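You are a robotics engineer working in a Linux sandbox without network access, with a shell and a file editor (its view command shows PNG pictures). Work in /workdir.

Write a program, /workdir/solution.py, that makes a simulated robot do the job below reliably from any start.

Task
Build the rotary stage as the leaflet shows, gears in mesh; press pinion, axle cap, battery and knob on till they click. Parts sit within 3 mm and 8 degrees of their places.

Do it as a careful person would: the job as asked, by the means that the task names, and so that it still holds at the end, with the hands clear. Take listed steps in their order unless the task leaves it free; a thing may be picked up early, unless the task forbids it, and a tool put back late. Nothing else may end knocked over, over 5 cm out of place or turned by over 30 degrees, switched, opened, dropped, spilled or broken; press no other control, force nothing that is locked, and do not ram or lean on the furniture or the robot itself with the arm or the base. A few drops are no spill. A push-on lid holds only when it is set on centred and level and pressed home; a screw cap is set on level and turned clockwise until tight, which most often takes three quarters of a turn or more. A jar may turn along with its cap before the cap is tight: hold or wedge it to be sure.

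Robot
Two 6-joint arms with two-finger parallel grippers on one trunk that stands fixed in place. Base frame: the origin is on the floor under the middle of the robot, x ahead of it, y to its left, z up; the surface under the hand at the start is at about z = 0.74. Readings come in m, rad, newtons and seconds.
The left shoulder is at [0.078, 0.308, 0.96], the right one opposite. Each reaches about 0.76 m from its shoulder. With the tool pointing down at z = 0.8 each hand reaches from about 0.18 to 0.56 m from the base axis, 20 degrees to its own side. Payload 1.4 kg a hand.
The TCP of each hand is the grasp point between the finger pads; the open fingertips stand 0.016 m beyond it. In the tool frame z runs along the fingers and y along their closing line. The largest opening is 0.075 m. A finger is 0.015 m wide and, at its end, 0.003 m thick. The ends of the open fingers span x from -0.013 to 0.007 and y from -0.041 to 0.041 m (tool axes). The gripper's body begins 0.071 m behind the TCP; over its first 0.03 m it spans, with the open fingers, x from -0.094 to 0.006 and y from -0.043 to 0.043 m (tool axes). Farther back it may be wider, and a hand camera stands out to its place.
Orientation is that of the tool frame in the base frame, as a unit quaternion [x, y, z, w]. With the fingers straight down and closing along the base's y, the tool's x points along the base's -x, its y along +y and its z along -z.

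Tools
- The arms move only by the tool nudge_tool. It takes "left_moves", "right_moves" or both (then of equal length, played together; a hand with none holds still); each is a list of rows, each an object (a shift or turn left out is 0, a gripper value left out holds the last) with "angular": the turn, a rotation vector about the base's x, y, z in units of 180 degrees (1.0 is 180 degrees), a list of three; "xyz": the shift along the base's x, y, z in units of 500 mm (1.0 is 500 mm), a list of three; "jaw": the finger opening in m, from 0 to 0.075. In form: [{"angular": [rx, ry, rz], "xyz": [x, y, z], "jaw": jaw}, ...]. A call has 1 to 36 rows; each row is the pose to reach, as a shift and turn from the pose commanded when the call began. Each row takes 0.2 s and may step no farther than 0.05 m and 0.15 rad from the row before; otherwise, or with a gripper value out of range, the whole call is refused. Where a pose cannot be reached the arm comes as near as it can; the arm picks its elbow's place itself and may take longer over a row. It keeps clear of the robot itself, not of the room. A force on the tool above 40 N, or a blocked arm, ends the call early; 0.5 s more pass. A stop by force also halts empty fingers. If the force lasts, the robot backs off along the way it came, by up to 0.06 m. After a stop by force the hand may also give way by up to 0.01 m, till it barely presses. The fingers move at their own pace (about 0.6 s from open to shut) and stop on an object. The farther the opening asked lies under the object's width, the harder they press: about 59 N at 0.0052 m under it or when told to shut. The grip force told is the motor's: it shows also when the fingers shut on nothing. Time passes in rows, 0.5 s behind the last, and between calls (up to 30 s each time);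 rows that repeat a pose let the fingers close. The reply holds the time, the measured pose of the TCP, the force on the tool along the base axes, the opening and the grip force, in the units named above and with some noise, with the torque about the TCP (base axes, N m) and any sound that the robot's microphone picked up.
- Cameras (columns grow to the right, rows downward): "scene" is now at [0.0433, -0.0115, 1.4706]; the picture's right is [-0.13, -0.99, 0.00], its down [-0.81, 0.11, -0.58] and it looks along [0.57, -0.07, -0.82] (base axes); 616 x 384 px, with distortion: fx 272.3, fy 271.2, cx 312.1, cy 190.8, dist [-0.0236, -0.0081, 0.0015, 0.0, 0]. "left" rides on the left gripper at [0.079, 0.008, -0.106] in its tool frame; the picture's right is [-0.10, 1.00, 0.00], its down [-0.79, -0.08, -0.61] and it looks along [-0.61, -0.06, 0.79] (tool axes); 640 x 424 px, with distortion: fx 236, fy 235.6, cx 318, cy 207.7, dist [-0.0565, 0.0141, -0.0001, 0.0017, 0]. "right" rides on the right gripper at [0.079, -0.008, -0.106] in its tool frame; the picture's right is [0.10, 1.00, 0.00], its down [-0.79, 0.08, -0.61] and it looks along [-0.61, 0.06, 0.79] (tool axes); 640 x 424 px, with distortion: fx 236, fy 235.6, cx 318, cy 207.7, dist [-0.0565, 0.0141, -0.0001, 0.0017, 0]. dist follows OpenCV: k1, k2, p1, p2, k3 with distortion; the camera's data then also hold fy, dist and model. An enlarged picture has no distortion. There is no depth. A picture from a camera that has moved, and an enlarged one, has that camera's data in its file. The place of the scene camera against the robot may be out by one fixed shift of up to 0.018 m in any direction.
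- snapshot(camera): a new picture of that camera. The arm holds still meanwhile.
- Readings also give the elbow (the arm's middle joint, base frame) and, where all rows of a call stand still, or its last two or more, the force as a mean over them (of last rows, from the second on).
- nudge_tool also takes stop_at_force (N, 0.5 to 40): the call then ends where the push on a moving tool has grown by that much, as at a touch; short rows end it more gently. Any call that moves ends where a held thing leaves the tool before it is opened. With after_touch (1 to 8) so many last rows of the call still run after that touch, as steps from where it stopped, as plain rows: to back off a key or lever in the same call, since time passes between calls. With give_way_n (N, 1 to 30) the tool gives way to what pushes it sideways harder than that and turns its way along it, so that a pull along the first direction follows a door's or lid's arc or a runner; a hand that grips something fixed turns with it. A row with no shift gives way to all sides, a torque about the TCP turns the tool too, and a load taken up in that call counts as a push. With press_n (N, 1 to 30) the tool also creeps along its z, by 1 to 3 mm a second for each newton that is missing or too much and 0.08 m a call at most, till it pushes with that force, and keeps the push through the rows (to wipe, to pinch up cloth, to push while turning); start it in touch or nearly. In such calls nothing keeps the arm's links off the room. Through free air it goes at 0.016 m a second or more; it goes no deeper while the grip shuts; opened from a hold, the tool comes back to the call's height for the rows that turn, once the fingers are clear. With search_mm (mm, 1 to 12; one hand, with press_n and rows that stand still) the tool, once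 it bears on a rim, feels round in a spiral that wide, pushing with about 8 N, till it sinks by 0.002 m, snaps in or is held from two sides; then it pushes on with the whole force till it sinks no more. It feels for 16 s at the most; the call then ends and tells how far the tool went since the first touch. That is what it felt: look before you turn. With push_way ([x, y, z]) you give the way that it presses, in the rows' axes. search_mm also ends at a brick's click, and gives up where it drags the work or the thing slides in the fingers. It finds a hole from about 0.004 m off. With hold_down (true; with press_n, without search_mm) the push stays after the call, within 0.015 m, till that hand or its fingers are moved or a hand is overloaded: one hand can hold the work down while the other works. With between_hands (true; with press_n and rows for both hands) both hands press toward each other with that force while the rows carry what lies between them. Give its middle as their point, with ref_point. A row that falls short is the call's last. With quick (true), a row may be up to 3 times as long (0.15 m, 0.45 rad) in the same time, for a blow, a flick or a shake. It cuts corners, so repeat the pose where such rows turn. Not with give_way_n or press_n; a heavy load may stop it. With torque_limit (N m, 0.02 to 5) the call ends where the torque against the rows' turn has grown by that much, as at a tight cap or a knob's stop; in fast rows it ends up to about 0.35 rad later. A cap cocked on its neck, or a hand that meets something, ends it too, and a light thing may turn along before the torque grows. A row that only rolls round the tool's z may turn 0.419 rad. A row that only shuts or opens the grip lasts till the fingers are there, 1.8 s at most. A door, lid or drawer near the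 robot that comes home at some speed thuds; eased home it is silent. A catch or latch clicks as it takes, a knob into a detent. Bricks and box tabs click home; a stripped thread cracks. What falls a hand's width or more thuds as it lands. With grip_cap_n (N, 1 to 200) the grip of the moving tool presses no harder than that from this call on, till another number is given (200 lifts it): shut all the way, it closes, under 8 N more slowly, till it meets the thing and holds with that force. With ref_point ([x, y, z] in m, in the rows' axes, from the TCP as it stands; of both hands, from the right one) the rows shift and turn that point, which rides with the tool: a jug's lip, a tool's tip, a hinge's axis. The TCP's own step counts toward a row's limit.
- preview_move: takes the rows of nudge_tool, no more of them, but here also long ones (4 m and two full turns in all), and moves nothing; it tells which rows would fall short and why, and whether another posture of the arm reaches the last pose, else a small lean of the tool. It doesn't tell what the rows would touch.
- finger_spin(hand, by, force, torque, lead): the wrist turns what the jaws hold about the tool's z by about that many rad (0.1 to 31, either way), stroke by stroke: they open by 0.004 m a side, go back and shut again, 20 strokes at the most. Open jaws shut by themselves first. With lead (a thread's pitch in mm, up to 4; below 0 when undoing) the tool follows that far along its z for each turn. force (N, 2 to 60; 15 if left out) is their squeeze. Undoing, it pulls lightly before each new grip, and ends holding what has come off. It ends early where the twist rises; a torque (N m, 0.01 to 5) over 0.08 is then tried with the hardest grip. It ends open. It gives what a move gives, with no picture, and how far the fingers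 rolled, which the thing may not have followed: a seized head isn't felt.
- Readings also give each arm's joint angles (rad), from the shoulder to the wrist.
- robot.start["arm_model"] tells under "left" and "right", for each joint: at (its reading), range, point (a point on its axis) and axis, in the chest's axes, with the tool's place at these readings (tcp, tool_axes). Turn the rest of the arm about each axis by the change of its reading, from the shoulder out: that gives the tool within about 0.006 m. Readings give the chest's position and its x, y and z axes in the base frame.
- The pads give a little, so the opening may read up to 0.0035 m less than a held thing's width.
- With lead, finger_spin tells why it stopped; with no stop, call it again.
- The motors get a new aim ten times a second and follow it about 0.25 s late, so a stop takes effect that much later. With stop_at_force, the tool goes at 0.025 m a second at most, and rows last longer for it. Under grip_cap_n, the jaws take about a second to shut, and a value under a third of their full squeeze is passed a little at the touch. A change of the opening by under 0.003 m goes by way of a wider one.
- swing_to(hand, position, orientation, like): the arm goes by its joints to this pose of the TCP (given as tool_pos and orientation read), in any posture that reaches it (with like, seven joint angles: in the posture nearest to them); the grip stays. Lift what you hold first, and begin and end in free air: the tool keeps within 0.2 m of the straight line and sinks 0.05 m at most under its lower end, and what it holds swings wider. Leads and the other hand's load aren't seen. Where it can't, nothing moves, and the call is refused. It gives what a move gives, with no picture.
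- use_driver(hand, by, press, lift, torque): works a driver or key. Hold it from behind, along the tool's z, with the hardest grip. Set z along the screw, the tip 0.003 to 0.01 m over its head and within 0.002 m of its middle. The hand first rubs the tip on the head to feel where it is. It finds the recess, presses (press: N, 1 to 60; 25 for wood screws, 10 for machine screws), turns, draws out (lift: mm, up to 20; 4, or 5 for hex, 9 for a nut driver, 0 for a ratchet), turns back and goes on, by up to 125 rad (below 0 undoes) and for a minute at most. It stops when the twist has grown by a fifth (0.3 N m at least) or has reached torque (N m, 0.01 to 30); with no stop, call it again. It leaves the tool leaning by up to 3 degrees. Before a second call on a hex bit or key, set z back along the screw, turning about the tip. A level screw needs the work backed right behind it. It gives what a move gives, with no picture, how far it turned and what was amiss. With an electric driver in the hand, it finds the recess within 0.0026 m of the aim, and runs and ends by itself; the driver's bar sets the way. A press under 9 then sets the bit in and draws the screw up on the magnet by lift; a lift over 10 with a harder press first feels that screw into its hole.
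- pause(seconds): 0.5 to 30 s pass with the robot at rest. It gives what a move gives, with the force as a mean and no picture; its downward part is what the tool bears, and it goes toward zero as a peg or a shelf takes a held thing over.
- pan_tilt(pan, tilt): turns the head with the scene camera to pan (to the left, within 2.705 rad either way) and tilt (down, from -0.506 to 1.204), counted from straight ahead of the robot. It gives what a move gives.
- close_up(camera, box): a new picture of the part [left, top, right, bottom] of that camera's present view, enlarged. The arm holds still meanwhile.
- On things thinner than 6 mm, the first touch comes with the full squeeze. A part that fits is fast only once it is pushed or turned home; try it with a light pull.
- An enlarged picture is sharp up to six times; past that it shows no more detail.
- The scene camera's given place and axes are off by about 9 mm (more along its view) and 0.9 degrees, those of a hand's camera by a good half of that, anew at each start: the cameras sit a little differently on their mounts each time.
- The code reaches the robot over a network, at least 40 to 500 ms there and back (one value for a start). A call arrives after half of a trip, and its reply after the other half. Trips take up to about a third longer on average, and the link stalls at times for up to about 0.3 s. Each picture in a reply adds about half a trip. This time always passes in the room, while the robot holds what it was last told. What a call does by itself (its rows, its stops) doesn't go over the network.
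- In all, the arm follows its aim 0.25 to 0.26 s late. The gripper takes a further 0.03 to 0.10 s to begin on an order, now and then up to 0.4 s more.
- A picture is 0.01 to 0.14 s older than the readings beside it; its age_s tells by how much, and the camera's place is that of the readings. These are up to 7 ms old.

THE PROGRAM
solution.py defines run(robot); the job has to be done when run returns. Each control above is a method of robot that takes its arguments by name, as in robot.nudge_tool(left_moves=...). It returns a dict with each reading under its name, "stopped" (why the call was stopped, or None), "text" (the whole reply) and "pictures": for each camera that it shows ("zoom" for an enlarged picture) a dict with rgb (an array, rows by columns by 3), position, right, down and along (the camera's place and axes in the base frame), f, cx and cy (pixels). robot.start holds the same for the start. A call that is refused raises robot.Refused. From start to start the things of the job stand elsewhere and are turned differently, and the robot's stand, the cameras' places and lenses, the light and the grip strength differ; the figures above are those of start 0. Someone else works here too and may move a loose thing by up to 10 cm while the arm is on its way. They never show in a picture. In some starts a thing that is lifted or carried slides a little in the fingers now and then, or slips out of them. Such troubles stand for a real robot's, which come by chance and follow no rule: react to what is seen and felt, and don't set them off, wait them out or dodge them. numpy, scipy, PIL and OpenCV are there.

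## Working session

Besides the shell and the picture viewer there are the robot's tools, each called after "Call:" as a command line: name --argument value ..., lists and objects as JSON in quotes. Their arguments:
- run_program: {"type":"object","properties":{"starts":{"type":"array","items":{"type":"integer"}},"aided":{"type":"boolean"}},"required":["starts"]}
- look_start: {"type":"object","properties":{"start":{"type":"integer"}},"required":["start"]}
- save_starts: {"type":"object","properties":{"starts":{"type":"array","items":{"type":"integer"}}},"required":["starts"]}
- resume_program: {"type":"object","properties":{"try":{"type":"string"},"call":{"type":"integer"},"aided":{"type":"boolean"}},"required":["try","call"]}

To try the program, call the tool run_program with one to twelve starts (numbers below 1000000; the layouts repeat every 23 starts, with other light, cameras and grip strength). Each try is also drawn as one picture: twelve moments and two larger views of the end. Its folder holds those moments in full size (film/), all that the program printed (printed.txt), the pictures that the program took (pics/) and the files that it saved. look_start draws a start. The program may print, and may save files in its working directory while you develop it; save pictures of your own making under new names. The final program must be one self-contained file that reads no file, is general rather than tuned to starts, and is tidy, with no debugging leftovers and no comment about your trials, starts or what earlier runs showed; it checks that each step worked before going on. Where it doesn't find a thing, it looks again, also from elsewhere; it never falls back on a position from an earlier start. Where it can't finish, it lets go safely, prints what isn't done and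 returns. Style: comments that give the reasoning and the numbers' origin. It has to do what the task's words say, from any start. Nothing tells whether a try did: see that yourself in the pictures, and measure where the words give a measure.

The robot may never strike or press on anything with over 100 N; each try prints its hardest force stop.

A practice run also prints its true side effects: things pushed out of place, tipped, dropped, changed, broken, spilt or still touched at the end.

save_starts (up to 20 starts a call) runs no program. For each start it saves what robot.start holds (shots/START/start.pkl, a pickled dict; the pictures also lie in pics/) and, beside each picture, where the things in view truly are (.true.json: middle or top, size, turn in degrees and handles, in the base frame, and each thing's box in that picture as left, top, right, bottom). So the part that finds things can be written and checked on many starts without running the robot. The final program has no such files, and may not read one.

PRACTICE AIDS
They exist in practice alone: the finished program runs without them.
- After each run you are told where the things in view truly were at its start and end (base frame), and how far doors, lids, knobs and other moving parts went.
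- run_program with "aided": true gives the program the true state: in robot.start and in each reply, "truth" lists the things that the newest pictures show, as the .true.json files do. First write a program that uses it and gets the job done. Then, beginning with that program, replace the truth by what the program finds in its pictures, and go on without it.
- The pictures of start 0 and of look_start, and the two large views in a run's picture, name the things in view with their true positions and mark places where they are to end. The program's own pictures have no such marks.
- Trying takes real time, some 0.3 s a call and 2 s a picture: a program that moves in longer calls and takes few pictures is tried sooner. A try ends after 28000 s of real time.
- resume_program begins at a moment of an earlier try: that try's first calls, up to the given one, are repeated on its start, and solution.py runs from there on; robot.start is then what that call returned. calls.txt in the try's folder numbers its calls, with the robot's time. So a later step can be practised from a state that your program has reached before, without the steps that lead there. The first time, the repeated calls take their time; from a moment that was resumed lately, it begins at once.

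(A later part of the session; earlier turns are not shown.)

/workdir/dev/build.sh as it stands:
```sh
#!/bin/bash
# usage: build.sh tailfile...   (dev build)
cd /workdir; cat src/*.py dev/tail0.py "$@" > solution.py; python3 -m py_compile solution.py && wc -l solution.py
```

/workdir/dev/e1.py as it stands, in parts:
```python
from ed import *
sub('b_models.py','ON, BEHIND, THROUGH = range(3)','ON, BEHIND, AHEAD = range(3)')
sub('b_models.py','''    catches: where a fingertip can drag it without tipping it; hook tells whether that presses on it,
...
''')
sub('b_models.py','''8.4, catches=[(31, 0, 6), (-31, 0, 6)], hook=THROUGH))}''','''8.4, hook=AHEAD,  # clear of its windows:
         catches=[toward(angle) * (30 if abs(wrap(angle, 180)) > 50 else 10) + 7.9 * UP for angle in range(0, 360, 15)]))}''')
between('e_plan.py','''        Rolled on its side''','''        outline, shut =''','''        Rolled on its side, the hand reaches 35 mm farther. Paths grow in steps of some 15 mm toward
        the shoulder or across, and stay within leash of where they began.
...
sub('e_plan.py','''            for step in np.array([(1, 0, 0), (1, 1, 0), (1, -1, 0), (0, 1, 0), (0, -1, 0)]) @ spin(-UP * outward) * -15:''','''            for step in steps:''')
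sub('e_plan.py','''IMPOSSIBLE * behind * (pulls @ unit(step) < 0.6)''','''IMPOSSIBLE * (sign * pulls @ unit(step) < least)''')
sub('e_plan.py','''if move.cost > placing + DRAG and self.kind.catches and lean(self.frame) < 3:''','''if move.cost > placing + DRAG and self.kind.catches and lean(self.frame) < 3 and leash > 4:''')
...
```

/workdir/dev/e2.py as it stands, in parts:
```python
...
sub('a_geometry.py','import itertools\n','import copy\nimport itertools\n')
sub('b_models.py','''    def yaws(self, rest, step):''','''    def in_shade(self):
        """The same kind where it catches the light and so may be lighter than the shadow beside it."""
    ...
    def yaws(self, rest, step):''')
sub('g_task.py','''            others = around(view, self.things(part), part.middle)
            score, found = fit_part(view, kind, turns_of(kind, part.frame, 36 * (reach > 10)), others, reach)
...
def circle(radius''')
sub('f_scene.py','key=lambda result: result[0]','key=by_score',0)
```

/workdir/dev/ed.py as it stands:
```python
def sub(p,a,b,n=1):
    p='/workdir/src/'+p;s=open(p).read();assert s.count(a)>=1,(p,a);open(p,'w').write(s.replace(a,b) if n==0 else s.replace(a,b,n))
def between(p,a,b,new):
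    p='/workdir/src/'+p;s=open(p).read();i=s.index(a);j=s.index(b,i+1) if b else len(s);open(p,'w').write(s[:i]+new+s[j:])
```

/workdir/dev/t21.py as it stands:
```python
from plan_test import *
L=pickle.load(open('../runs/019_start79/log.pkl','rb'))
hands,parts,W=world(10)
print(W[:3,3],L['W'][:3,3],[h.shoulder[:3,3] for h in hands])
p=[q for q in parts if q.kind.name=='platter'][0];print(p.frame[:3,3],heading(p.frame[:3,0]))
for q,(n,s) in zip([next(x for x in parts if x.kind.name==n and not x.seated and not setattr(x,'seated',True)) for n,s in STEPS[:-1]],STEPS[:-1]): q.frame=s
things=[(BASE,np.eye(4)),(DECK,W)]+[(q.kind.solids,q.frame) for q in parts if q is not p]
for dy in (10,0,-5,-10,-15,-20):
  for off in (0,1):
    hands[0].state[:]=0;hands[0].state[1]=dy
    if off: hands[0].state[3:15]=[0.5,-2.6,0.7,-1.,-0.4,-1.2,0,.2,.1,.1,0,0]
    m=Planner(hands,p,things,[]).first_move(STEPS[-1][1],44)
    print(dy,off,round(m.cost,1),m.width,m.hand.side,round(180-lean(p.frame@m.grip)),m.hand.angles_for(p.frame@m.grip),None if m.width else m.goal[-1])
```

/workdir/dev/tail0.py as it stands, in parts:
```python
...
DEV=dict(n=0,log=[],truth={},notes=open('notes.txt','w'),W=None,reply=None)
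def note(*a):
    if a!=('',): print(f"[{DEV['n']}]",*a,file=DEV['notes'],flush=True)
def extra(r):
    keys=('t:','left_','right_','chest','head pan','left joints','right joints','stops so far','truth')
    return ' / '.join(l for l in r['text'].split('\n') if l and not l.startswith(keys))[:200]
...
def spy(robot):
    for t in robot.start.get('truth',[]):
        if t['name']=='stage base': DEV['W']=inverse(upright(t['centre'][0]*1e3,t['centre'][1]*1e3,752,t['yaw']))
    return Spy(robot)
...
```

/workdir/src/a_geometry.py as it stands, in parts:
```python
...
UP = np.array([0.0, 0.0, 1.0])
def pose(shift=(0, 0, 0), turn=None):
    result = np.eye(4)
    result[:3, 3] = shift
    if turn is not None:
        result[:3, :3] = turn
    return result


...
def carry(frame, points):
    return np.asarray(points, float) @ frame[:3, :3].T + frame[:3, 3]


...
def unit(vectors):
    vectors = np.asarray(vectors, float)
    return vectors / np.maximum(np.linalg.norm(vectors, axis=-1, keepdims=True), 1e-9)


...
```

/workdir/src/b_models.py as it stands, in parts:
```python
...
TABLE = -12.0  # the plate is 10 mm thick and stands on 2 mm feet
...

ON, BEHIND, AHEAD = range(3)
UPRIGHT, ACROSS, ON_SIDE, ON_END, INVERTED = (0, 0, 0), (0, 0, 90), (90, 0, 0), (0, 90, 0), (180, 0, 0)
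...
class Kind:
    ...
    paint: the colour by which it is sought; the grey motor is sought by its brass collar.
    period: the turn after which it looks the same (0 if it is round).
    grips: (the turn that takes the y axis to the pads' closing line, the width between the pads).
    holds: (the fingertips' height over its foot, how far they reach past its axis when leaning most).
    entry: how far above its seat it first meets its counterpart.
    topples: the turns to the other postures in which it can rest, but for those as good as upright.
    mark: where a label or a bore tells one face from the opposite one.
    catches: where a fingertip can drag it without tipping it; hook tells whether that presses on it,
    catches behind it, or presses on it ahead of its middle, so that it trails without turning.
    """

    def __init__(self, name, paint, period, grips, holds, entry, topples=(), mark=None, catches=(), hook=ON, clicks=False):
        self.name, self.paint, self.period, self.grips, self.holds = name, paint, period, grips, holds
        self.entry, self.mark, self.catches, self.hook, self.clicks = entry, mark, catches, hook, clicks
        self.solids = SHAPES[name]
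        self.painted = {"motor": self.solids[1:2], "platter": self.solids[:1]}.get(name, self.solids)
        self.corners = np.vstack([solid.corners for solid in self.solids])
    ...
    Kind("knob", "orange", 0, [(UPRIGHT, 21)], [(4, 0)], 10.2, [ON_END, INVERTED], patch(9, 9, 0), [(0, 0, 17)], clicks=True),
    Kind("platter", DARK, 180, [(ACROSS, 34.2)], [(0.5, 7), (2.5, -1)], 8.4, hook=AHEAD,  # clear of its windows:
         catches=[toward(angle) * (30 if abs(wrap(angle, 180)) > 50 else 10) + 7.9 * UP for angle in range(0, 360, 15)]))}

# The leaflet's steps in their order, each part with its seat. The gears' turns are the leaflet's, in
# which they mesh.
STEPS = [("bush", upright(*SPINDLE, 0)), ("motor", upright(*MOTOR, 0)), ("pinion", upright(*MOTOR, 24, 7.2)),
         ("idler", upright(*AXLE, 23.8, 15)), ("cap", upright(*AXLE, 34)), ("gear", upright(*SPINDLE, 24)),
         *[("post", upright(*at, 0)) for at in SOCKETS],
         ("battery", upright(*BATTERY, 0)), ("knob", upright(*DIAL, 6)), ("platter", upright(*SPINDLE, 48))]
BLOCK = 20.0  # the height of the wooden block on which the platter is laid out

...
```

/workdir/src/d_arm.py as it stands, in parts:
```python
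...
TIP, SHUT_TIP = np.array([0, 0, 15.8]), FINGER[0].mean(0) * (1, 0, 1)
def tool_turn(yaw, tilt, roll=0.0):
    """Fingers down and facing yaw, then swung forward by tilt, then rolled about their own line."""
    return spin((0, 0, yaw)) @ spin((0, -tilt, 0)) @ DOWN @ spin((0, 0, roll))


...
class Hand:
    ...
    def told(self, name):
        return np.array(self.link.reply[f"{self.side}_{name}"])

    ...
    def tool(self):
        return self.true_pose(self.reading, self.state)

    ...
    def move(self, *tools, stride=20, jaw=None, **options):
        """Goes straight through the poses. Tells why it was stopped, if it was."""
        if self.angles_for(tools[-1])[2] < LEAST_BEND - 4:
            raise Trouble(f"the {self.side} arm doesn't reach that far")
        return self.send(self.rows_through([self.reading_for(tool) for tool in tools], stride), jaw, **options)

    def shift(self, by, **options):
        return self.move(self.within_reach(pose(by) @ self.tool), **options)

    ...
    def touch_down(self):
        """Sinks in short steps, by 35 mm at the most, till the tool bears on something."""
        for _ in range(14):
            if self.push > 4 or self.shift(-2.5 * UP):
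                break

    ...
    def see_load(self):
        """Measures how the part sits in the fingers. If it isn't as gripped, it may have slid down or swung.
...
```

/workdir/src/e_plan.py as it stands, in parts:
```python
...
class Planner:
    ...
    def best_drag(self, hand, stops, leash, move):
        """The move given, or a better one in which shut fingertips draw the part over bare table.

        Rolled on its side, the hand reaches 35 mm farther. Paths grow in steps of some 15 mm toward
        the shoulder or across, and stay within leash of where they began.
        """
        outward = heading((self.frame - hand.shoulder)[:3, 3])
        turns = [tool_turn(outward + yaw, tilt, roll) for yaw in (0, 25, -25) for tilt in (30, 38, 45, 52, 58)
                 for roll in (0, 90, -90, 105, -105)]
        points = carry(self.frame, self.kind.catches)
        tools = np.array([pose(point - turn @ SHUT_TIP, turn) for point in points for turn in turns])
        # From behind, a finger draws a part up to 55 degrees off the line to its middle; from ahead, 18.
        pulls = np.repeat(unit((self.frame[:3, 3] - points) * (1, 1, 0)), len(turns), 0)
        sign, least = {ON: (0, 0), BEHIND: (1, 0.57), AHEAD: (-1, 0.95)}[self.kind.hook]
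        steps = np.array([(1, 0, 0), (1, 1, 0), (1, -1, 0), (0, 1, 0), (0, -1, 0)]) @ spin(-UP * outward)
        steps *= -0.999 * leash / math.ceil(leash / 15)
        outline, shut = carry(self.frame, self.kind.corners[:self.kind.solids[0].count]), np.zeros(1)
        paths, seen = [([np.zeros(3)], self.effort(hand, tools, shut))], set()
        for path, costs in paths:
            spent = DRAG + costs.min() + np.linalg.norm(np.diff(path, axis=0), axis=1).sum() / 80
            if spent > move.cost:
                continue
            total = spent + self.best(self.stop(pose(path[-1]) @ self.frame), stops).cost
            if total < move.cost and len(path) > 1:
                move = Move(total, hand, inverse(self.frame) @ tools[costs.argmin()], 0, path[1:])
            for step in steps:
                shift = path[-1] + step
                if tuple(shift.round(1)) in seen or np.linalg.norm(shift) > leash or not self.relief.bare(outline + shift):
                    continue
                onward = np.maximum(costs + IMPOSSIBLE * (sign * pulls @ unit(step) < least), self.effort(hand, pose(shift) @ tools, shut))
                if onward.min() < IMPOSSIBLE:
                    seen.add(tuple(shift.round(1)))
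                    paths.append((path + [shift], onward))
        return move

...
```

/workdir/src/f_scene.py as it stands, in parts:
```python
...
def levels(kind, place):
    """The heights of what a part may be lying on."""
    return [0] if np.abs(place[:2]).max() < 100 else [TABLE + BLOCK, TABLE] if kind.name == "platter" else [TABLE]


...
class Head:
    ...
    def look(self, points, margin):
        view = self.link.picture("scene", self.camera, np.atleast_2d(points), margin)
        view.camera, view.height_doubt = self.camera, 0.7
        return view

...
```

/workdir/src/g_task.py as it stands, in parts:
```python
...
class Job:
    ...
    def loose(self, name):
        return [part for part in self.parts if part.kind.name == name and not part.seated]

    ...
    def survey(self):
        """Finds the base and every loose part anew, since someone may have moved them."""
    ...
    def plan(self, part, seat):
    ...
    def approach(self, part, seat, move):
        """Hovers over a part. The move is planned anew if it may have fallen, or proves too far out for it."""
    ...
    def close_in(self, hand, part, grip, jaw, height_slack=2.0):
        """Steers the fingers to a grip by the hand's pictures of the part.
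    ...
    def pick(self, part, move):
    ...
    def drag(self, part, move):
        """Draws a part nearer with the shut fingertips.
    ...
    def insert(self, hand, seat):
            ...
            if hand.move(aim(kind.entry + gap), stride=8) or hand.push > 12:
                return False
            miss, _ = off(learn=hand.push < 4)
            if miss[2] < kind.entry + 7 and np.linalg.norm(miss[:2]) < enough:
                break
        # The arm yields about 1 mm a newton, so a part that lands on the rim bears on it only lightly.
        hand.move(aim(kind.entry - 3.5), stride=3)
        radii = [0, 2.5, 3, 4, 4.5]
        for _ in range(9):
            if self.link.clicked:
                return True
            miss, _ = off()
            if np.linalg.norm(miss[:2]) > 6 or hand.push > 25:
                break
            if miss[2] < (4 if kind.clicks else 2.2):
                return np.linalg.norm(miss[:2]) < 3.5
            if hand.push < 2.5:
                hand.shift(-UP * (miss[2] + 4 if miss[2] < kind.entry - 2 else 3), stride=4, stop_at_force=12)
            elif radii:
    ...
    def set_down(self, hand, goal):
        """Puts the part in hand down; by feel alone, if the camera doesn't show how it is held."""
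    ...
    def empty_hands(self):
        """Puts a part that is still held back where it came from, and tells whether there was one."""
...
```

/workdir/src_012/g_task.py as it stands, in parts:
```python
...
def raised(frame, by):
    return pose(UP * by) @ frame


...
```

```bash
cd /workdir/dev; python3 - <<'E'
from ed import *
sub('g_task.py','''        for _ in range(9):
            if self.link.clicked:
                return True''','''        for _ in range(14):
            if self.link.clicked:
                return True''')
E
cat > tail_exp.py <<'E'
def _run(robot):
    robot=spy(robot);job=Job(robot);job.survey()
    def report():
        for t in DEV['seen']:
            if 'platter' in t['name']: note('TRUE',t['name'],carry(DEV['W'],1e3*np.array(t['centre'])),t['yaw'],t['tilt'])
    name,seat=STEPS[-1]
    for k in range(4):
        try:
            part=job.loose(name)[0];move=job.approach(part,seat,job.plan(part,seat));report()
            if move.width:
                job.pick(part,move);h=move.hand;h.shift(UP*20);h.look(part.middle,200);report();h.see_load();job.set_down(h,part.frame);break
            job.drag(part,move)
        except Trouble as t:
            note('TROUBLE',t,extra(job.link.reply));job.failed += [(h,h.tool) for h in job.hands if h not in job.parked];job.empty_hands()
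        job.survey()
E
./build.sh dev/tail_exp.py
```

```text
1940 solution.py
```

Call:
run_program --starts '[79,56,46]' --aided true

```text
start 79: the program ran to its end; ended at 320 s after 145 calls; force stops 0; side effects: none; picture: runs/022_start79/film.png
truly, at the start (base frame, m): roller post middle [0.497, 0.069, 0.764], turned -47.0 degrees; roller post middle [0.593, 0.077, 0.764], turned 13.0 degrees; roller post middle [0.69, 0.203, 0.764], turned -129.0 degrees; brass bush middle [0.634, 0.185, 0.752], turned -118.0 degrees; gear motor middle [0.223, -0.328, 0.756], turned -138.0 degrees; yellow idler gear middle [0.355, -0.205, 0.745], turned 168.0 degrees; blue drive gear middle [0.55, -0.392, 0.752], turned -24.0 degrees; stage platter middle [0.751, 0.025, 0.759], turned -126.0 degrees; red pinion middle [0.453, 0.003, 0.749], turned -86.0 degrees; axle cap middle [0.302, -0.233, 0.746], turned -122.0 degrees; stage battery middle [0.342, -0.449, 0.752], turned -141.0 degrees; speed knob middle [0.428, -0.24, 0.748], turned -93.0 degrees; stage base middle [0.539, -0.122, 0.767], turned -135.0 degrees
truly, at the end (base frame, m): roller post middle [0.497, 0.069, 0.764], turned -47.0 degrees; roller post middle [0.578, 0.08, 0.764], turned 14.0 degrees; roller post middle [0.69, 0.203, 0.764], turned -129.0 degrees; brass bush middle [0.634, 0.185, 0.752], turned -118.0 degrees; gear motor middle [0.223, -0.328, 0.756], turned -138.0 degrees; yellow idler gear middle [0.355, -0.205, 0.745], turned 168.0 degrees; blue drive gear middle [0.55, -0.392, 0.752], turned -24.0 degrees; stage platter middle [0.735, 0.029, 0.768], turned -123.0 degrees; red pinion middle [0.453, 0.003, 0.749], turned -86.0 degrees; axle cap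 middle [0.302, -0.233, 0.746], turned -122.0 degrees; stage battery middle [0.342, -0.449, 0.752], turned -141.0 degrees; speed knob middle [0.428, -0.24, 0.748], turned -93.0 degrees; gelatin box middle [0.087, -0.716, 0.755], turned -127.0 degrees; bouillon box middle [0.013, -0.642, 0.756], turned -141.0 degrees; beech test block middle [-0.058, -0.571, 0.757], turned -130.0 degrees

start 56: the program ran to its end; ended at 287 s after 151 calls; force stops 0; side effects: none; picture: runs/022_start56/film.png
truly, at the start (base frame, m): roller post middle [0.497, 0.069, 0.764], turned -47.0 degrees; roller post middle [0.593, 0.077, 0.764], turned 13.0 degrees; roller post middle [0.69, 0.203, 0.764], turned -129.0 degrees; brass bush middle [0.634, 0.185, 0.752], turned -118.0 degrees; gear motor middle [0.223, -0.328, 0.756], turned -138.0 degrees; yellow idler gear middle [0.355, -0.205, 0.745], turned 168.0 degrees; blue drive gear middle [0.55, -0.392, 0.752], turned -24.0 degrees; stage platter middle [0.751, 0.025, 0.759], turned -126.0 degrees; red pinion middle [0.453, 0.003, 0.749], turned -86.0 degrees; axle cap middle [0.302, -0.233, 0.746], turned -122.0 degrees; stage battery middle [0.342, -0.449, 0.752], turned -141.0 degrees; speed knob middle [0.428, -0.24, 0.748], turned -93.0 degrees; stage base middle [0.539, -0.122, 0.767], turned -135.0 degrees
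truly, at the end (base frame, m): roller post middle [0.497, 0.069, 0.764], turned -47.0 degrees; roller post middle [0.593, 0.077, 0.764], turned 13.0 degrees; roller post middle [0.69, 0.203, 0.764], turned -129.0 degrees; brass bush middle [0.634, 0.185, 0.752], turned -118.0 degrees; gear motor middle [0.223, -0.328, 0.756], turned -138.0 degrees; yellow idler gear middle [0.355, -0.205, 0.745], turned 168.0 degrees; blue drive gear middle [0.55, -0.392, 0.752], turned -24.0 degrees; stage platter middle [0.742, 0.031, 0.768], turned -119.0 degrees; red pinion middle [0.453, 0.003, 0.749], turned -86.0 degrees; axle cap middle [0.302, -0.233, 0.746], turned -122.0 degrees; stage battery middle [0.342, -0.449, 0.752], turned -141.0 degrees; speed knob middle [0.428, -0.24, 0.748], turned -93.0 degrees; gelatin box middle [0.087, -0.716, 0.755], turned -127.0 degrees; bouillon box middle [0.013, -0.642, 0.756], turned -141.0 degrees; beech test block middle [-0.058, -0.571, 0.757], turned -130.0 degrees

start 46: the program ran to its end; ended at 113 s after 54 calls; force stops 0; side effects: none; picture: runs/022_start46/film.png
truly, at the start (base frame, m): roller post middle [0.63, 0.14, 0.764], turned -64.0 degrees; roller post middle [0.622, 0.21, 0.764], turned -38.0 degrees; roller post middle [0.418, 0.05, 0.764], turned 88.0 degrees; brass bush middle [0.471, 0.072, 0.752], turned -160.0 degrees; gear motor middle [0.645, -0.221, 0.756], turned 33.0 degrees; yellow idler gear middle [0.42, -0.473, 0.745], turned -40.0 degrees; blue drive gear middle [0.373, -0.362, 0.752], turned -147.0 degrees; stage platter middle [0.718, 0.006, 0.759], turned -111.0 degrees; red pinion middle [0.352, -0.252, 0.749], turned -120.0 degrees; axle cap middle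 [0.274, -0.094, 0.746], turned -44.0 degrees; stage battery middle [0.255, -0.32, 0.752], turned -20.0 degrees; speed knob middle [0.233, -0.182, 0.748], turned -50.0 degrees; stage base middle [0.469, -0.122, 0.767], turned -135.0 degrees
truly, at the end (base frame, m): roller post middle [0.63, 0.14, 0.764], turned -64.0 degrees; roller post middle [0.622, 0.21, 0.764], turned -38.0 degrees; roller post middle [0.418, 0.05, 0.764], turned 88.0 degrees; brass bush middle [0.471, 0.072, 0.752], turned -160.0 degrees; gear motor middle [0.645, -0.221, 0.756], turned 33.0 degrees; yellow idler gear middle [0.42, -0.473, 0.745], turned -40.0 degrees; blue drive gear middle [0.373, -0.362, 0.752], turned -147.0 degrees; stage platter middle [0.706, 0.006, 0.768], turned -102.0 degrees; red pinion middle [0.352, -0.252, 0.749], turned -120.0 degrees; axle cap middle [0.274, -0.094, 0.746], turned -44.0 degrees; stage battery middle [0.255, -0.32, 0.752], turned -20.0 degrees; speed knob middle [0.233, -0.182, 0.748], turned -50.0 degrees; gelatin box middle [0.016, -0.716, 0.755], turned -127.0 degrees; bouillon box middle [-0.058, -0.642, 0.756], turned -141.0 degrees; beech test block middle [-0.129, -0.571, 0.757], turned -130.0 degrees
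Traceback (most recent call last):
  File "solution.py", line 1922, in run
    try: _run(robot)
         ~~~~^^^^^^^
  File "solution.py", line 1934, in _run
    part=job.loose(name)[0];move=job.approach(part,seat,job.plan(part,seat));report()
         ~~~~~~~~~~~~~~~^^^
IndexError: list index out of range
```

```bash
cd /workdir; for d in runs/022_*; do echo $d; grep -h "platter\|TRUE\|TROUBLE\|touched\|dragged\|miss\|Error\|load" $d/notes.txt | grep -v locate | cut -c1-170; done
```

```text
runs/022_start46
[8]   survey platter [-267.4   85.     9. ] yaw 24 lean 0
[30] platter right tilt 45 width 0 cost 7.9 goal [ 17.8 -37.4   0. ] 2 angles [31.1 73.8 37.7 21.5 -4.4 99.1]
[33] TRUE stage platter [-266.6   85.6    7. ] -111.0 0
[33] TRUE platter rest [-266.6   85.6   -2. ] -121.0 0
[37]   miss [-0.  -0.3  4.3] push -0.9
[43]   touched [0.3 0.5 4.4] [-3.8  1.7  0.1]
[44]   dragged [2.1 2.  4.5] [-15.1   4.6  -7.9]
[45]   dragged [2.  3.2 5.3] [ -1.4  -1.7 -14.1]
[54]   not found: platter
IndexError: list index out of range
runs/022_start56
[8]   survey platter [-254.4   45.4    8.4] yaw 9 lean 0
[30] platter right tilt 58 width 0 cost 22.3 goal [ 17.6 -37.5   0. ] 2 angles [ 23.9  82.8  27.2  14.   22.3 103.1]
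[33] TRUE stage platter [-253.9   46.     7. ] -126.0 0
[33] TRUE platter rest [-253.9   46.    -2. ] -136.0 0
[37]   miss [-1.2  1.3  7.1] push -1.9
[39]   miss [ 1.4  0.1 -0.9] push -1.4
[52]   touched [-6.6 -2.8  5.6] [-8.2  1.  -2.8]
[53]   dragged [ 4.3 -0.1  6. ] [-13.6  10.6  -4.8]
[54]   dragged [-0.1  0.   6.2] [ -0.3 -10.  -14.9]
[62] platter right tilt 58 width 0 cost 11.3 goal [ 15.2 -31.8   0. ] 2 angles [ 24.2  81.3  30.4  12.3  22.4 103.1]
[65] TRUE stage platter [-251.7   39.6    7. ] -125.0 0
[65] TRUE platter rest [-254.6   45.3   -2. ] -135.0 0
[69]   miss [-0.3  1.4  6.2] push -2.6
[71]   miss [ 2.1  1.5 -2. ] push -3.0
[82]   touched [-5.3 -2.5  5. ] [-7.5 -0.9 -2.3]
[83]   dragged [5.5 0.1 4.4] [-13.1  10.2  -4.2]
[84]   dragged [0.7 1.4 5.4] [ -1.9  -8.7 -14.3]
[92] platter right tilt 58 width 0 cost 11.1 goal [ 15.1 -31.7   0. ] 2 angles [ 24.2  81.4  30.2  12.4  22.4 103.1]
[95] TRUE stage platter [-253.1   39.6    7. ] -123.0 0
[95] TRUE platter rest [-253.9   44.5   -2. ] -134.0 0
[99]   miss [1.  0.5 2.4] push 0.4
[108]   touched [-5.3 -3.3  5. ] [-5.7  0.8 -1.3]
[109]   dragged [-0.7 -2.6  7.1] [-13.   10.   -5.1]
[110]   dragged [-1.8 -0.5  6.7] [ -1.1 -11.2 -16.2]
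[118] platter right tilt 58 width 0 cost 10.7 goal [ 14.6 -30.6   0. ] 2 angles [ 24.3  81.   31.   12.   22.4 103.1]
[121] TRUE stage platter [-253.1   38.2    7. ] -122.0 0
[121] TRUE platter rest [-254.6   43.8   -2. ] -134.0 0
[125]   miss [-1.  -0.2  6.2] push -2.2
[127]   miss [ 0.1 -0.5 -0.9] push -0.8
[140]   touched [-0.4  0.4  4.2] [-7.2  3.  -2.4]
[141]   dragged [ 5.1 -0.6  6.7] [-12.8  10.4  -4.5]
[142]   dragged [2.5 1.6 5.8] [ -1.  -11.4 -14.2]
[151]   not found: platter
runs/022_start79
[8]   survey platter [-254.3   45.2    8.4] yaw 9 lean 0
[30] platter right tilt 58 width 0 cost 11.6 goal [ 19.  -36.8   0. ] 2 angles [  28.5   82.8   27.2   14.3  -21.9 -106.5]
[33] TRUE stage platter [-253.9   46.     7. ] -126.0 0
[33] TRUE platter rest [-253.9   46.    -2. ] -136.0 0
[37]   miss [0.9 0.3 5.8] push -2.1
[39]   miss [-1.9 -0.8 -1.7] push -1.1
[50]   touched [-3.1 -1.8  4.3] [-6.8  1.7 -0.8]
[51]   dragged [4.6 0.5 5.5] [-13.   13.1  -4.3]
[52]   dragged [3.3 2.9 5.9] [ -1.9  -8.2 -13.2]
[60]   survey platter [-248.5   34.5   13.4] yaw 9 lean 0
[60] platter left tilt 45 width 0 cost 9.9 goal [ 12.9 -28.    0. ] 3 angles [-17.1  77.7  28.5  30.5  -2.1 103.7]
[63] TRUE stage platter [-245.4   33.2   16. ] -126.0 0
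[63] TRUE platter rest [-253.9   46.    -2. ] -136.0 0
[67]   miss [0.9 0.5 2.7] push 0.0
[75]   touched [-6.8  2.1  4.1] [-1.1  1.1 -8.2]
[76]   dragged [-1.   0.4  4.7] [-7.2 15.  -7.8]
[77]   dragged [ 5.8 -1.7  5.7] [ -1.    1.8 -11.9]
[85] platter left tilt 45 width 0 cost 9.2 goal [ 11.7 -25.4   0. ] 2 angles [-17.9  75.8  32.2  28.6  -1.5 104.2]
[88] TRUE stage platter [-244.    30.4   16. ] -125.0 0
[88] TRUE platter rest [-253.9   47.4   -2. ] -136.0 0
[92]   miss [0.2 0.2 4.4] push -1.8
[103]   touched [-5.7  2.1  4.3] [-3.5  4.9 -9.3]
[104]   dragged [-1.2 -0.1  6.6] [-7.  14.4 -8. ]
[105]   dragged [ 2.5 -1.9  4.9] [ -0.8   0.8 -11.9]
[113] platter left tilt 45 width 0 cost 9.0 goal [ 11.9 -25.9   0. ] 2 angles [-17.9  76.   31.8  28.8  -1.5 104.3]
[116] TRUE stage platter [-244.    30.4   16. ] -124.0 0
[116] TRUE platter rest [-253.9   47.4   -2. ] -136.0 0
[120]   miss [-0.   0.3  6.1] push -1.9
[122]   miss [ 2.   1.3 -1.1] push -1.2
[135]   touched [-6.1  1.9  5.3] [-4.9  5.4 -9.6]
[136]   dragged [-2.9  1.1  7.1] [-7.1 13.  -7.7]
[137]   dragged [ 4.1 -1.   5.3] [ -0.5   0.9 -11.6]
```

```bash
cd /workdir; grep -n -A16 "def drag" runs/016_start79/solution.py; grep -n "Kind(\"platter" -A1 runs/016_start79/solution.py;  grep -n "catches\|SHUT_TIP" runs/016_start79/solution.py | tail -5
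```

```text
1556:    def drag(self, part, move):
1557-        """Draws a part nearer with the shut fingertips. Pressing bends the arm, so it falls some 10 mm behind."""
1558-        hand = move.hand
1559-        self.close_in(hand, part, raised(move.grip, 10), 0)
1560-        start = hand.tool
1561-        hand.touch_down()
1562-        note("  touched", hand.told("ft_force"), (hand.tool - part.frame @ move.grip)[:3, 3])  #DBG
1563-        start[2, 3] = hand.tool[2, 3]
1564-        path = [*move.goal, move.goal[-1] + 10 * unit(move.goal[-1])]
1565-        hand.move(hand.tool, *(pose(shift) @ start for shift in path), stride=4, press_n=4, push_way=[0, 0, -1])
1566-        note("  dragged", hand.told("ft_force"), (hand.tool - part.frame @ move.grip)[:3, 3] - move.goal[-1])  #DBG
1567-        hand.shift(UP * (30 + 3 * hand.push), stride=10)
1568-
1569-    # Fitting
1570-
1571-    def sight(self, hand, seat, learn):
1572-        """The held part's pose in the base's frame, and whether a picture bears it out."""
334:    Kind("platter", DARK, 180, [(ACROSS, 34.2)], [(0.5, 7), (2.5, -1)], 8.4, catches=[(31, 0, 4), (-31, 0, 4)]))}
335-
329:    Kind("gear", "blue", 15, [(UPRIGHT, 32)], [(13, 0)], 11.8, catches=[(0, 0, 19)]),
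334:    Kind("platter", DARK, 180, [(ACROSS, 34.2)], [(0.5, 7), (2.5, -1)], 8.4, catches=[(31, 0, 4), (-31, 0, 4)]))}
737:        """Goes straight through the poses; the last row is held once so that the arm catches up."""
1060:        points = carry(self.frame, self.kind.catches)
1095:        if move.cost > placing + DRAG and self.kind.catches and lean(self.frame) < 3:
```

View /workdir/runs/022_start46/film.png

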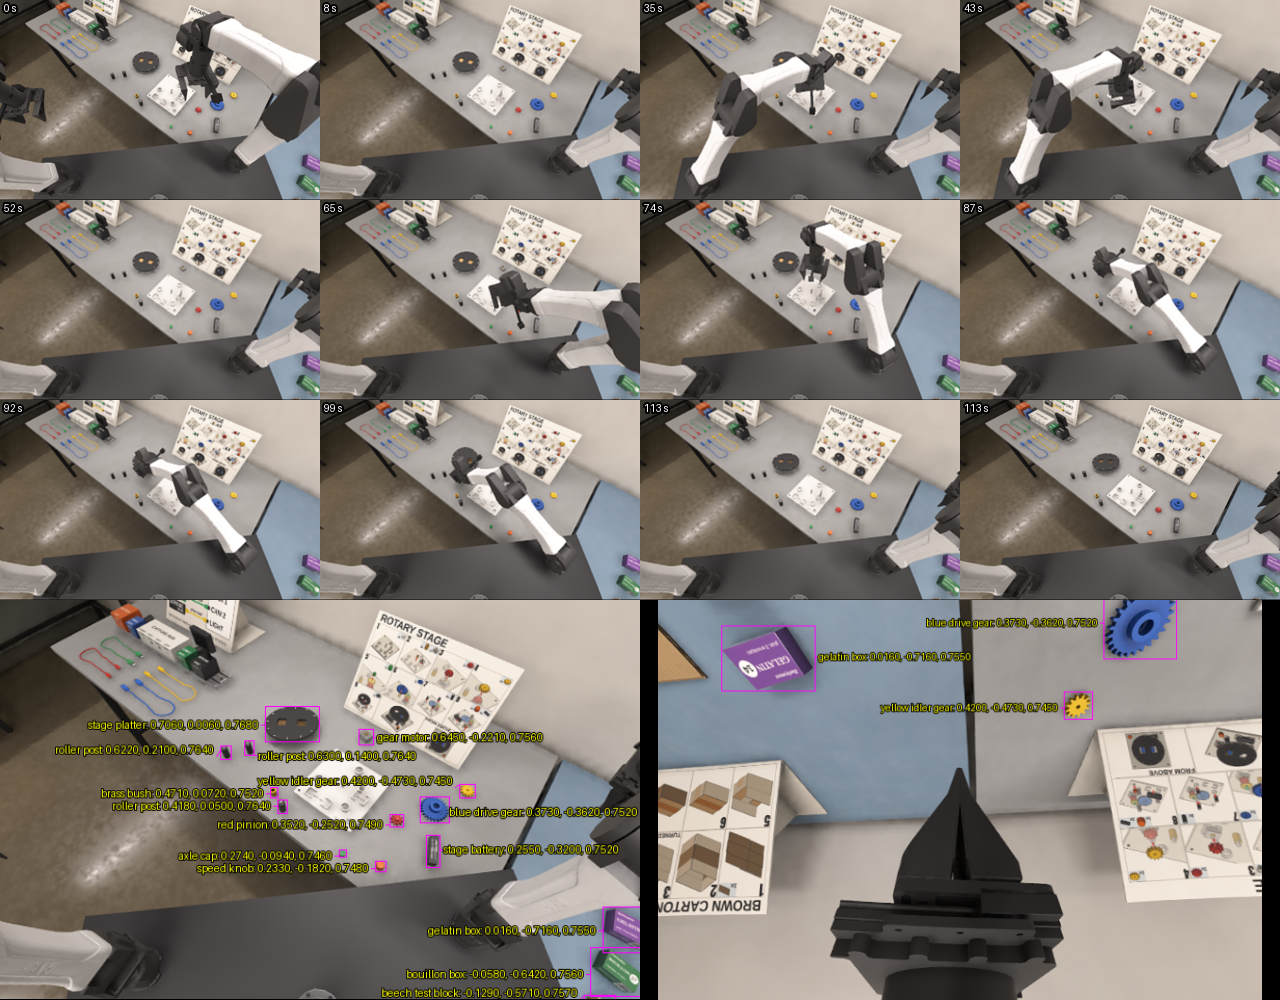

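```bash
cd /workdir/dev; cat > e3.py <<'E'
from ed import *
sub('b_models.py','ON, BEHIND, AHEAD = range(3)','ON, BEHIND, THROUGH = range(3)')
sub('b_models.py','''or presses on it ahead of its middle, so that it trails without turning.''','''or reaches through it down to its block.''')
between('b_models.py','''8.4, hook=AHEAD''','''

# The leaflet's steps''','''8.4, catches=[(31, 0, 6), (-31, 0, 6)], hook=THROUGH))}''')
sub('b_models.py','''BLOCK = 20.0  # the height of the wooden block on which the platter is laid out''','''BLOCK, HUB = 20.0, 9.0  # the heights of the block on which the platter is laid out, and of its hub, sunk in that''')
sub('f_scene.py','''    return [0] if np.abs(place[:2]).max() < 100 else [TABLE + BLOCK, TABLE] if kind.name == "platter" else [TABLE]''',
'''    ground = 0.0 if np.abs(place[:2]).max() < 100 else TABLE
    return [TABLE + BLOCK, TABLE + BLOCK + HUB, ground + HUB] if kind.name == "platter" else [ground]''')
between('e_plan.py','''        turns = [tool_turn(outward + yaw''','''        steps = np.array''','''        # The fingers widen from the tip, so in a window it is their middle 7 mm up that has to be centred.
        tip = SHUT_TIP - (2.2, 0, 7) * np.array(self.kind.hook == THROUGH)
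        turns = [tool_turn(outward + yaw, tilt, roll) for yaw in (0, 25, -25) for tilt in (30, 38, 45, 52, 58)
                 for roll in (0, 90, -90, 105, -105)]
        points = carry(self.frame, self.kind.catches)
        tools = np.array([pose(point - turn @ tip, turn) for point in points for turn in turns])
        # From behind a part, a finger only draws it across the side that it touches.
        behind = self.kind.hook == BEHIND
        pulls = np.repeat(unit((self.frame[:3, 3] - points) * (1, 1, 0)), len(turns), 0)
''')
sub('e_plan.py','IMPOSSIBLE * (sign * pulls @ unit(step) < least)','IMPOSSIBLE * behind * (pulls @ unit(step) < 0.6)')
between('g_task.py','''        """Draws a part nearer''','''    # Fitting''','''        """Draws a part nearer with the shut fingertips."""
        hand = move.hand
        self.close_in(hand, part, raised(move.grip, 10), 0, height_slack=5)
        start = hand.tool
        hand.touch_down()
        note("  touched", hand.told("ft_force"), (hand.tool - part.frame @ move.grip)[:3, 3])  #DBG
        start[2, 3] = hand.tool[2, 3]
        # Friction makes the arm fall 10 mm behind. A leaning finger that slides down an edge makes up for that.
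        behind = {ON: 10, THROUGH: 5, BEHIND: 0}[part.kind.hook]
        path = [*move.goal[:-1], move.goal[-1] + behind * unit(move.goal[-1])]
        hand.move(hand.tool, *(pose(shift) @ start for shift in path), stride=4, press_n=4, push_way=[0, 0, -1])
        note("  dragged", hand.told("ft_force"), (hand.tool - start)[:3, 3] - move.goal[-1])  #DBG
        hand.shift(UP * (30 + 3 * hand.push), stride=10)

''')
E
python3 e3.py; python3 t21.py; ./build.sh dev/tail_exp.py
```

```text
[ 294.86 -467.4  -752.  ] [ 294.86 -467.4  -752.  ] [array([  40.31, -637.1 ,  208.  ]), array([ 464.57, -212.84,  208.  ])]
[-253.85   45.96    8.  ] 9.000000000000002
10 0 8.4 0 left 58 [ -21.7    81.84   30.71   12.04  -21.01 -103.88] [ 17.39 -40.37   0.  ]
10 1 8.7 0 left 58 [ -22.2    83.48   29.75   13.01  -20.61 -102.68] [ 17.39 -40.37   0.  ]
0 0 10.9 0 left 58 [ -22.08   86.06   21.83   16.62  -20.69 -103.65] [ 17.39 -40.37   0.  ]
0 1 11.7 0 right 58 [  26.29   86.41   21.01   17.42  -21.9  -104.55] [ 17.64 -37.5    0.  ]
-5 0 12.5 0 right 58 [  26.29   86.41   21.01   17.42  -21.9  -104.55] [ 17.64 -37.5    0.  ]
-5 1 12.8 0 right 58 [  26.29   86.41   21.01   17.42  -21.9  -104.55] [ 17.64 -37.5    0.  ]
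-10 0 24.5 0 right 58 [  26.29   86.41   21.01   17.42  -21.9  -104.55] [ 17.64 -37.5    0.  ]
-10 1 25.0 0 right 58 [  26.29   86.41   21.01   17.42  -21.9  -104.55] [ 17.64 -37.5    0.  ]
-15 0 39.5 0 right 58 [  26.29   86.41   21.01   17.42  -21.9  -104.55] [ 17.64 -37.5    0.  ]
-15 1 40.3 0 right 58 [  26.29   86.41   21.01   17.42  -21.9  -104.55] [ 17.64 -37.5    0.  ]
-20 0 1019.7 34.2 right 20 [ 26.42  85.19   0.    85.25 -17.65 -60.94] None
-20 1 1019.7 34.2 right 20 [ 26.42  85.19   0.    85.25 -17.65 -60.94] None
1938 solution.py
```

Call:
run_program --starts '[79,56,46,33]' --aided true

```text
start 79: the program ran to its end; ended at 160 s after 67 calls; force stops 0; side effects: none; picture: runs/023_start79/film.png
truly, at the start (base frame, m): roller post middle [0.497, 0.069, 0.764], turned -47.0 degrees; roller post middle [0.593, 0.077, 0.764], turned 13.0 degrees; roller post middle [0.69, 0.203, 0.764], turned -129.0 degrees; brass bush middle [0.634, 0.185, 0.752], turned -118.0 degrees; gear motor middle [0.223, -0.328, 0.756], turned -138.0 degrees; yellow idler gear middle [0.355, -0.205, 0.745], turned 168.0 degrees; blue drive gear middle [0.55, -0.392, 0.752], turned -24.0 degrees; stage platter middle [0.751, 0.025, 0.759], turned -126.0 degrees; red pinion middle [0.453, 0.003, 0.749], turned -86.0 degrees; axle cap middle [0.302, -0.233, 0.746], turned -122.0 degrees; stage battery middle [0.342, -0.449, 0.752], turned -141.0 degrees; speed knob middle [0.428, -0.24, 0.748], turned -93.0 degrees; stage base middle [0.539, -0.122, 0.767], turned -135.0 degrees
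truly, at the end (base frame, m): roller post middle [0.497, 0.069, 0.764], turned -47.0 degrees; roller post middle [0.593, 0.077, 0.764], turned 13.0 degrees; roller post middle [0.69, 0.203, 0.764], turned -129.0 degrees; brass bush middle [0.634, 0.185, 0.752], turned -118.0 degrees; gear motor middle [0.223, -0.328, 0.756], turned -138.0 degrees; yellow idler gear middle [0.355, -0.205, 0.745], turned 168.0 degrees; blue drive gear middle [0.55, -0.392, 0.752], turned -24.0 degrees; stage platter middle [0.727, 0.026, 0.768], turned -150.0 degrees; red pinion middle [0.453, 0.003, 0.749], turned -86.0 degrees; axle cap middle [0.302, -0.233, 0.746], turned -122.0 degrees; stage battery middle [0.342, -0.449, 0.752], turned -141.0 degrees; speed knob middle [0.428, -0.24, 0.748], turned -93.0 degrees; gelatin box middle [0.087, -0.716, 0.755], turned -127.0 degrees; bouillon box middle [0.013, -0.642, 0.756], turned -141.0 degrees; beech test block middle [-0.058, -0.571, 0.757], turned -130.0 degrees

start 56: the program ran to its end; ended at 136 s after 69 calls; force stops 0; side effects: none; picture: runs/023_start56/film.png
truly, at the start (base frame, m): roller post middle [0.497, 0.069, 0.764], turned -47.0 degrees; roller post middle [0.593, 0.077, 0.764], turned 13.0 degrees; roller post middle [0.69, 0.203, 0.764], turned -129.0 degrees; brass bush middle [0.634, 0.185, 0.752], turned -118.0 degrees; gear motor middle [0.223, -0.328, 0.756], turned -138.0 degrees; yellow idler gear middle [0.355, -0.205, 0.745], turned 168.0 degrees; blue drive gear middle [0.55, -0.392, 0.752], turned -24.0 degrees; stage platter middle [0.751, 0.025, 0.759], turned -126.0 degrees; red pinion middle [0.453, 0.003, 0.749], turned -86.0 degrees; axle cap middle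 [0.302, -0.233, 0.746], turned -122.0 degrees; stage battery middle [0.342, -0.449, 0.752], turned -141.0 degrees; speed knob middle [0.428, -0.24, 0.748], turned -93.0 degrees; stage base middle [0.539, -0.122, 0.767], turned -135.0 degrees
truly, at the end (base frame, m): roller post middle [0.497, 0.069, 0.764], turned -47.0 degrees; roller post middle [0.593, 0.077, 0.764], turned 13.0 degrees; roller post middle [0.69, 0.203, 0.764], turned -129.0 degrees; brass bush middle [0.634, 0.185, 0.752], turned -118.0 degrees; gear motor middle [0.223, -0.328, 0.756], turned -138.0 degrees; yellow idler gear middle [0.355, -0.205, 0.745], turned 168.0 degrees; blue drive gear middle [0.55, -0.392, 0.752], turned -24.0 degrees; stage platter middle [0.728, 0.026, 0.768], turned -151.0 degrees; red pinion middle [0.453, 0.003, 0.749], turned -86.0 degrees; axle cap middle [0.302, -0.233, 0.746], turned -122.0 degrees; stage battery middle [0.342, -0.449, 0.752], turned -141.0 degrees; speed knob middle [0.428, -0.24, 0.748], turned -93.0 degrees; gelatin box middle [0.087, -0.716, 0.755], turned -127.0 degrees; bouillon box middle [0.013, -0.642, 0.756], turned -141.0 degrees; beech test block middle [-0.058, -0.571, 0.757], turned -130.0 degrees

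start 46: the program ran to its end; ended at 181 s after 92 calls; force stops 0; side effects: none; picture: runs/023_start46/film.png
truly, at the start (base frame, m): roller post middle [0.63, 0.14, 0.764], turned -64.0 degrees; roller post middle [0.622, 0.21, 0.764], turned -38.0 degrees; roller post middle [0.418, 0.05, 0.764], turned 88.0 degrees; brass bush middle [0.471, 0.072, 0.752], turned -160.0 degrees; gear motor middle [0.645, -0.221, 0.756], turned 33.0 degrees; yellow idler gear middle [0.42, -0.473, 0.745], turned -40.0 degrees; blue drive gear middle [0.373, -0.362, 0.752], turned -147.0 degrees; stage platter middle [0.718, 0.006, 0.759], turned -111.0 degrees; red pinion middle [0.352, -0.252, 0.749], turned -120.0 degrees; axle cap middle [0.274, -0.094, 0.746], turned -44.0 degrees; stage battery middle [0.255, -0.32, 0.752], turned -20.0 degrees; speed knob middle [0.233, -0.182, 0.748], turned -50.0 degrees; stage base middle [0.469, -0.122, 0.767], turned -135.0 degrees
truly, at the end (base frame, m): roller post middle [0.418, 0.05, 0.764], turned 88.0 degrees; brass bush middle [0.471, 0.072, 0.752], turned -160.0 degrees; gear motor middle [0.645, -0.221, 0.756], turned 33.0 degrees; yellow idler gear middle [0.42, -0.473, 0.745], turned -40.0 degrees; blue drive gear middle [0.373, -0.362, 0.752], turned -147.0 degrees; stage platter middle [0.688, 0.013, 0.759], turned -113.0 degrees; red pinion middle [0.352, -0.252, 0.749], turned -120.0 degrees; axle cap middle [0.274, -0.094, 0.746], turned -44.0 degrees; stage battery middle [0.255, -0.32, 0.752], turned -20.0 degrees; speed knob middle [0.233, -0.182, 0.748], turned -50.0 degrees; platter rest middle [0.683, 0.017, 0.75], turned -121.0 degrees; stage base middle [0.469, -0.122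, 0.767], turned -135.0 degrees; gelatin box middle [0.016, -0.716, 0.755], turned -127.0 degrees; bouillon box middle [-0.058, -0.642, 0.756], turned -141.0 degrees; rotary stage leaflet middle [0.709, -0.389, 0.873], turned -134.0 degrees; beech test block middle [-0.129, -0.571, 0.757], turned -130.0 degrees

start 33: the program ran to its end; ended at 141 s after 68 calls; force stops 0; side effects: none; picture: runs/023_start33/film.png
truly, at the start (base frame, m): roller post middle [0.497, 0.069, 0.764], turned -47.0 degrees; roller post middle [0.593, 0.077, 0.764], turned 13.0 degrees; roller post middle [0.69, 0.203, 0.764], turned -129.0 degrees; brass bush middle [0.634, 0.185, 0.752], turned -118.0 degrees; gear motor middle [0.223, -0.328, 0.756], turned -138.0 degrees; yellow idler gear middle [0.355, -0.205, 0.745], turned 168.0 degrees; blue drive gear middle [0.55, -0.392, 0.752], turned -24.0 degrees; stage platter middle [0.751, 0.025, 0.759], turned -126.0 degrees; red pinion middle [0.453, 0.003, 0.749], turned -86.0 degrees; axle cap middle [0.302, -0.233, 0.746], turned -122.0 degrees; stage battery middle [0.342, -0.449, 0.752], turned -141.0 degrees; speed knob middle [0.428, -0.24, 0.748], turned -93.0 degrees; stage base middle [0.539, -0.122, 0.767], turned -135.0 degrees
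truly, at the end (base frame, m): roller post middle [0.497, 0.069, 0.764], turned -47.0 degrees; roller post middle [0.593, 0.077, 0.764], turned 13.0 degrees; roller post middle [0.69, 0.203, 0.764], turned -129.0 degrees; brass bush middle [0.634, 0.185, 0.752], turned -118.0 degrees; gear motor middle [0.223, -0.328, 0.756], turned -138.0 degrees; yellow idler gear middle [0.355, -0.205, 0.745], turned 168.0 degrees; blue drive gear middle [0.55, -0.392, 0.752], turned -24.0 degrees; stage platter middle [0.728, 0.026, 0.768], turned -151.0 degrees; red pinion middle [0.453, 0.003, 0.749], turned -86.0 degrees; axle cap middle [0.302, -0.233, 0.746], turned -122.0 degrees; stage battery middle [0.342, -0.449, 0.752], turned -141.0 degrees; speed knob middle [0.428, -0.24, 0.748], turned -93.0 degrees; gelatin box middle [0.087, -0.716, 0.755], turned -127.0 degrees; bouillon box middle [0.013, -0.642, 0.756], turned -141.0 degrees; beech test block middle [-0.058, -0.571, 0.757], turned -130.0 degrees
```

```bash
cd /workdir; for d in runs/023_*; do echo $d; grep -h "platter\|TRUE\|TROUBLE\|touched\|dragged\|miss\|Error\|load" $d/notes.txt | grep -v locate | cut -c1-170; done
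```

```text
runs/023_start33
[8]   survey platter [-254.2   45.2    8.6] yaw 9 lean 0
[30] platter right tilt 58 width 0 cost 22.8 goal [ 18.3 -37.2   0. ] 2 angles [  25.8   85.1   23.9   14.8  -20.5 -105.6]
[33] TRUE stage platter [-253.9   46.     7. ] -126.0 0
[33] TRUE platter rest [-253.9   46.    -2. ] -136.0 0
[37]   miss [-0.1 -0.4  0. ] push 1.6
[44]   touched [-6.  -3.4  4.5] [-4.8  2.3  1.7]
[45]   dragged [ 4.1 -0.3  6.5] [-9.5  9.3 -7.4]
[53]   survey platter [-241.1   30.5   13.7] yaw -46 lean 0
[53] TROUBLE no hand can get at the platter 
[58] TROUBLE no hand can get at the platter 
[63] TROUBLE no hand can get at the platter 
runs/023_start46
[8]   survey platter [-267.4   85.     9. ] yaw 24 lean 0
[29] platter right tilt 52 width 0 cost 8.1 goal [ 17.8 -37.4   0. ] 2 angles [ 27.1  74.1  44.4   7.3  -1.7 102.1]
[32] TRUE stage platter [-266.6   85.6    7. ] -111.0 0
[32] TRUE platter rest [-266.6   85.6   -2. ] -121.0 0
[36]   miss [ 0.8  0.7 -1. ] push 1.2
[43]   touched [-4.9 -1.5  4.9] [-5.5  0.6  2. ]
[44]   dragged [ 5.7 -1.2  6.1] [-11.2  10.3  -2. ]
[52]   survey platter [-250.1   52.3    9. ] yaw 20 lean 0
[52] platter left tilt 56 width 34.2 cost 3.7 goal [ 0.  0. 48.] lean 0 angles [-23.8  78.   27.7  23.4  -0.4  -0.9]
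[55] TRUE stage platter [-249.6   53.     7. ] -114.0 0
[55] TRUE platter rest [-251.    58.7   -2. ] -120.0 0
[59]   miss [ 0.4 -3.5  1.3] push -1.1
[61]   miss [-1.6 -3.6 -0.4] push -0.5
[61] TROUBLE the left arm doesn't reach that far 
[68] platter left tilt 56 width 34.2 cost 5.7 goal [ 0.  0. 48.] lean 0 angles [-23.8  77.9  27.8  23.4  -0.5  -1. ]
[71] TRUE stage platter [-249.6   53.     7. ] -115.0 0
[71] TRUE platter rest [-251.    58.7   -2. ] -120.0 0
[75]   miss [-1.2 -1.3 -1.3] push 0.4
[79] TRUE stage platter [-247.5   46.7   39. ] -114.0 2
[79] TRUE platter rest [-249.6   53.    -2. ] -121.0 0
[80]   load 0.95 slid [ 0.7 -0.1 -0.6] turn [ 0.1  0.1 -0.2] views 1
[82]   load 0.94 slid [ 0. -0.  0.] turn [0. 0. 0.] views 1
runs/023_start56
[8]   survey platter [-254.4   45.4    8.4] yaw 9 lean 0
[30] platter right tilt 58 width 0 cost 23.7 goal [ 17.6 -37.5   0. ] 2 angles [  26.1   86.3   21.4   16.6  -21.5 -106. ]
[33] TRUE stage platter [-253.9   46.     7. ] -126.0 0
[33] TRUE platter rest [-253.9   46.    -2. ] -136.0 0
[37]   miss [-0.5  0.  -0.6] push 0.9
[45]   touched [-6.5 -2.8  5.3] [-5.3  3.1  1.8]
[46]   dragged [4.6 0.2 6.2] [-9.4  8.3 -6.7]
[54]   survey platter [-241.3   30.5   14.3] yaw -17 lean 0
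[54] TROUBLE no hand can get at the platter 
[59] TROUBLE no hand can get at the platter 
[64] TROUBLE no hand can get at the platter 
runs/023_start79
[8]   survey platter [-254.3   45.2    8.4] yaw 9 lean 0
[30] platter right tilt 58 width 0 cost 12.1 goal [ 19.  -36.8   0. ] 2 angles [  25.5   85.1   23.9   14.7  -19.4 -104.6]
[33] TRUE stage platter [-253.9   46.     7. ] -126.0 0
[33] TRUE platter rest [-253.9   46.    -2. ] -136.0 0
[37]   miss [ 0.8 -0.3  2.1] push -1.7
[43]   touched [-6.2 -3.   4.2] [-2.5  0.9  0.9]
[44]   dragged [-2.1 -2.6  7.9] [-9.7 10.3 -7.2]
[52]   survey platter [-241.    30.1   13.6] yaw -45 lean 0
[52] TROUBLE no hand can get at the platter 
[57] TROUBLE no hand can get at the platter 
[62] TROUBLE no hand can get at the platter 
```

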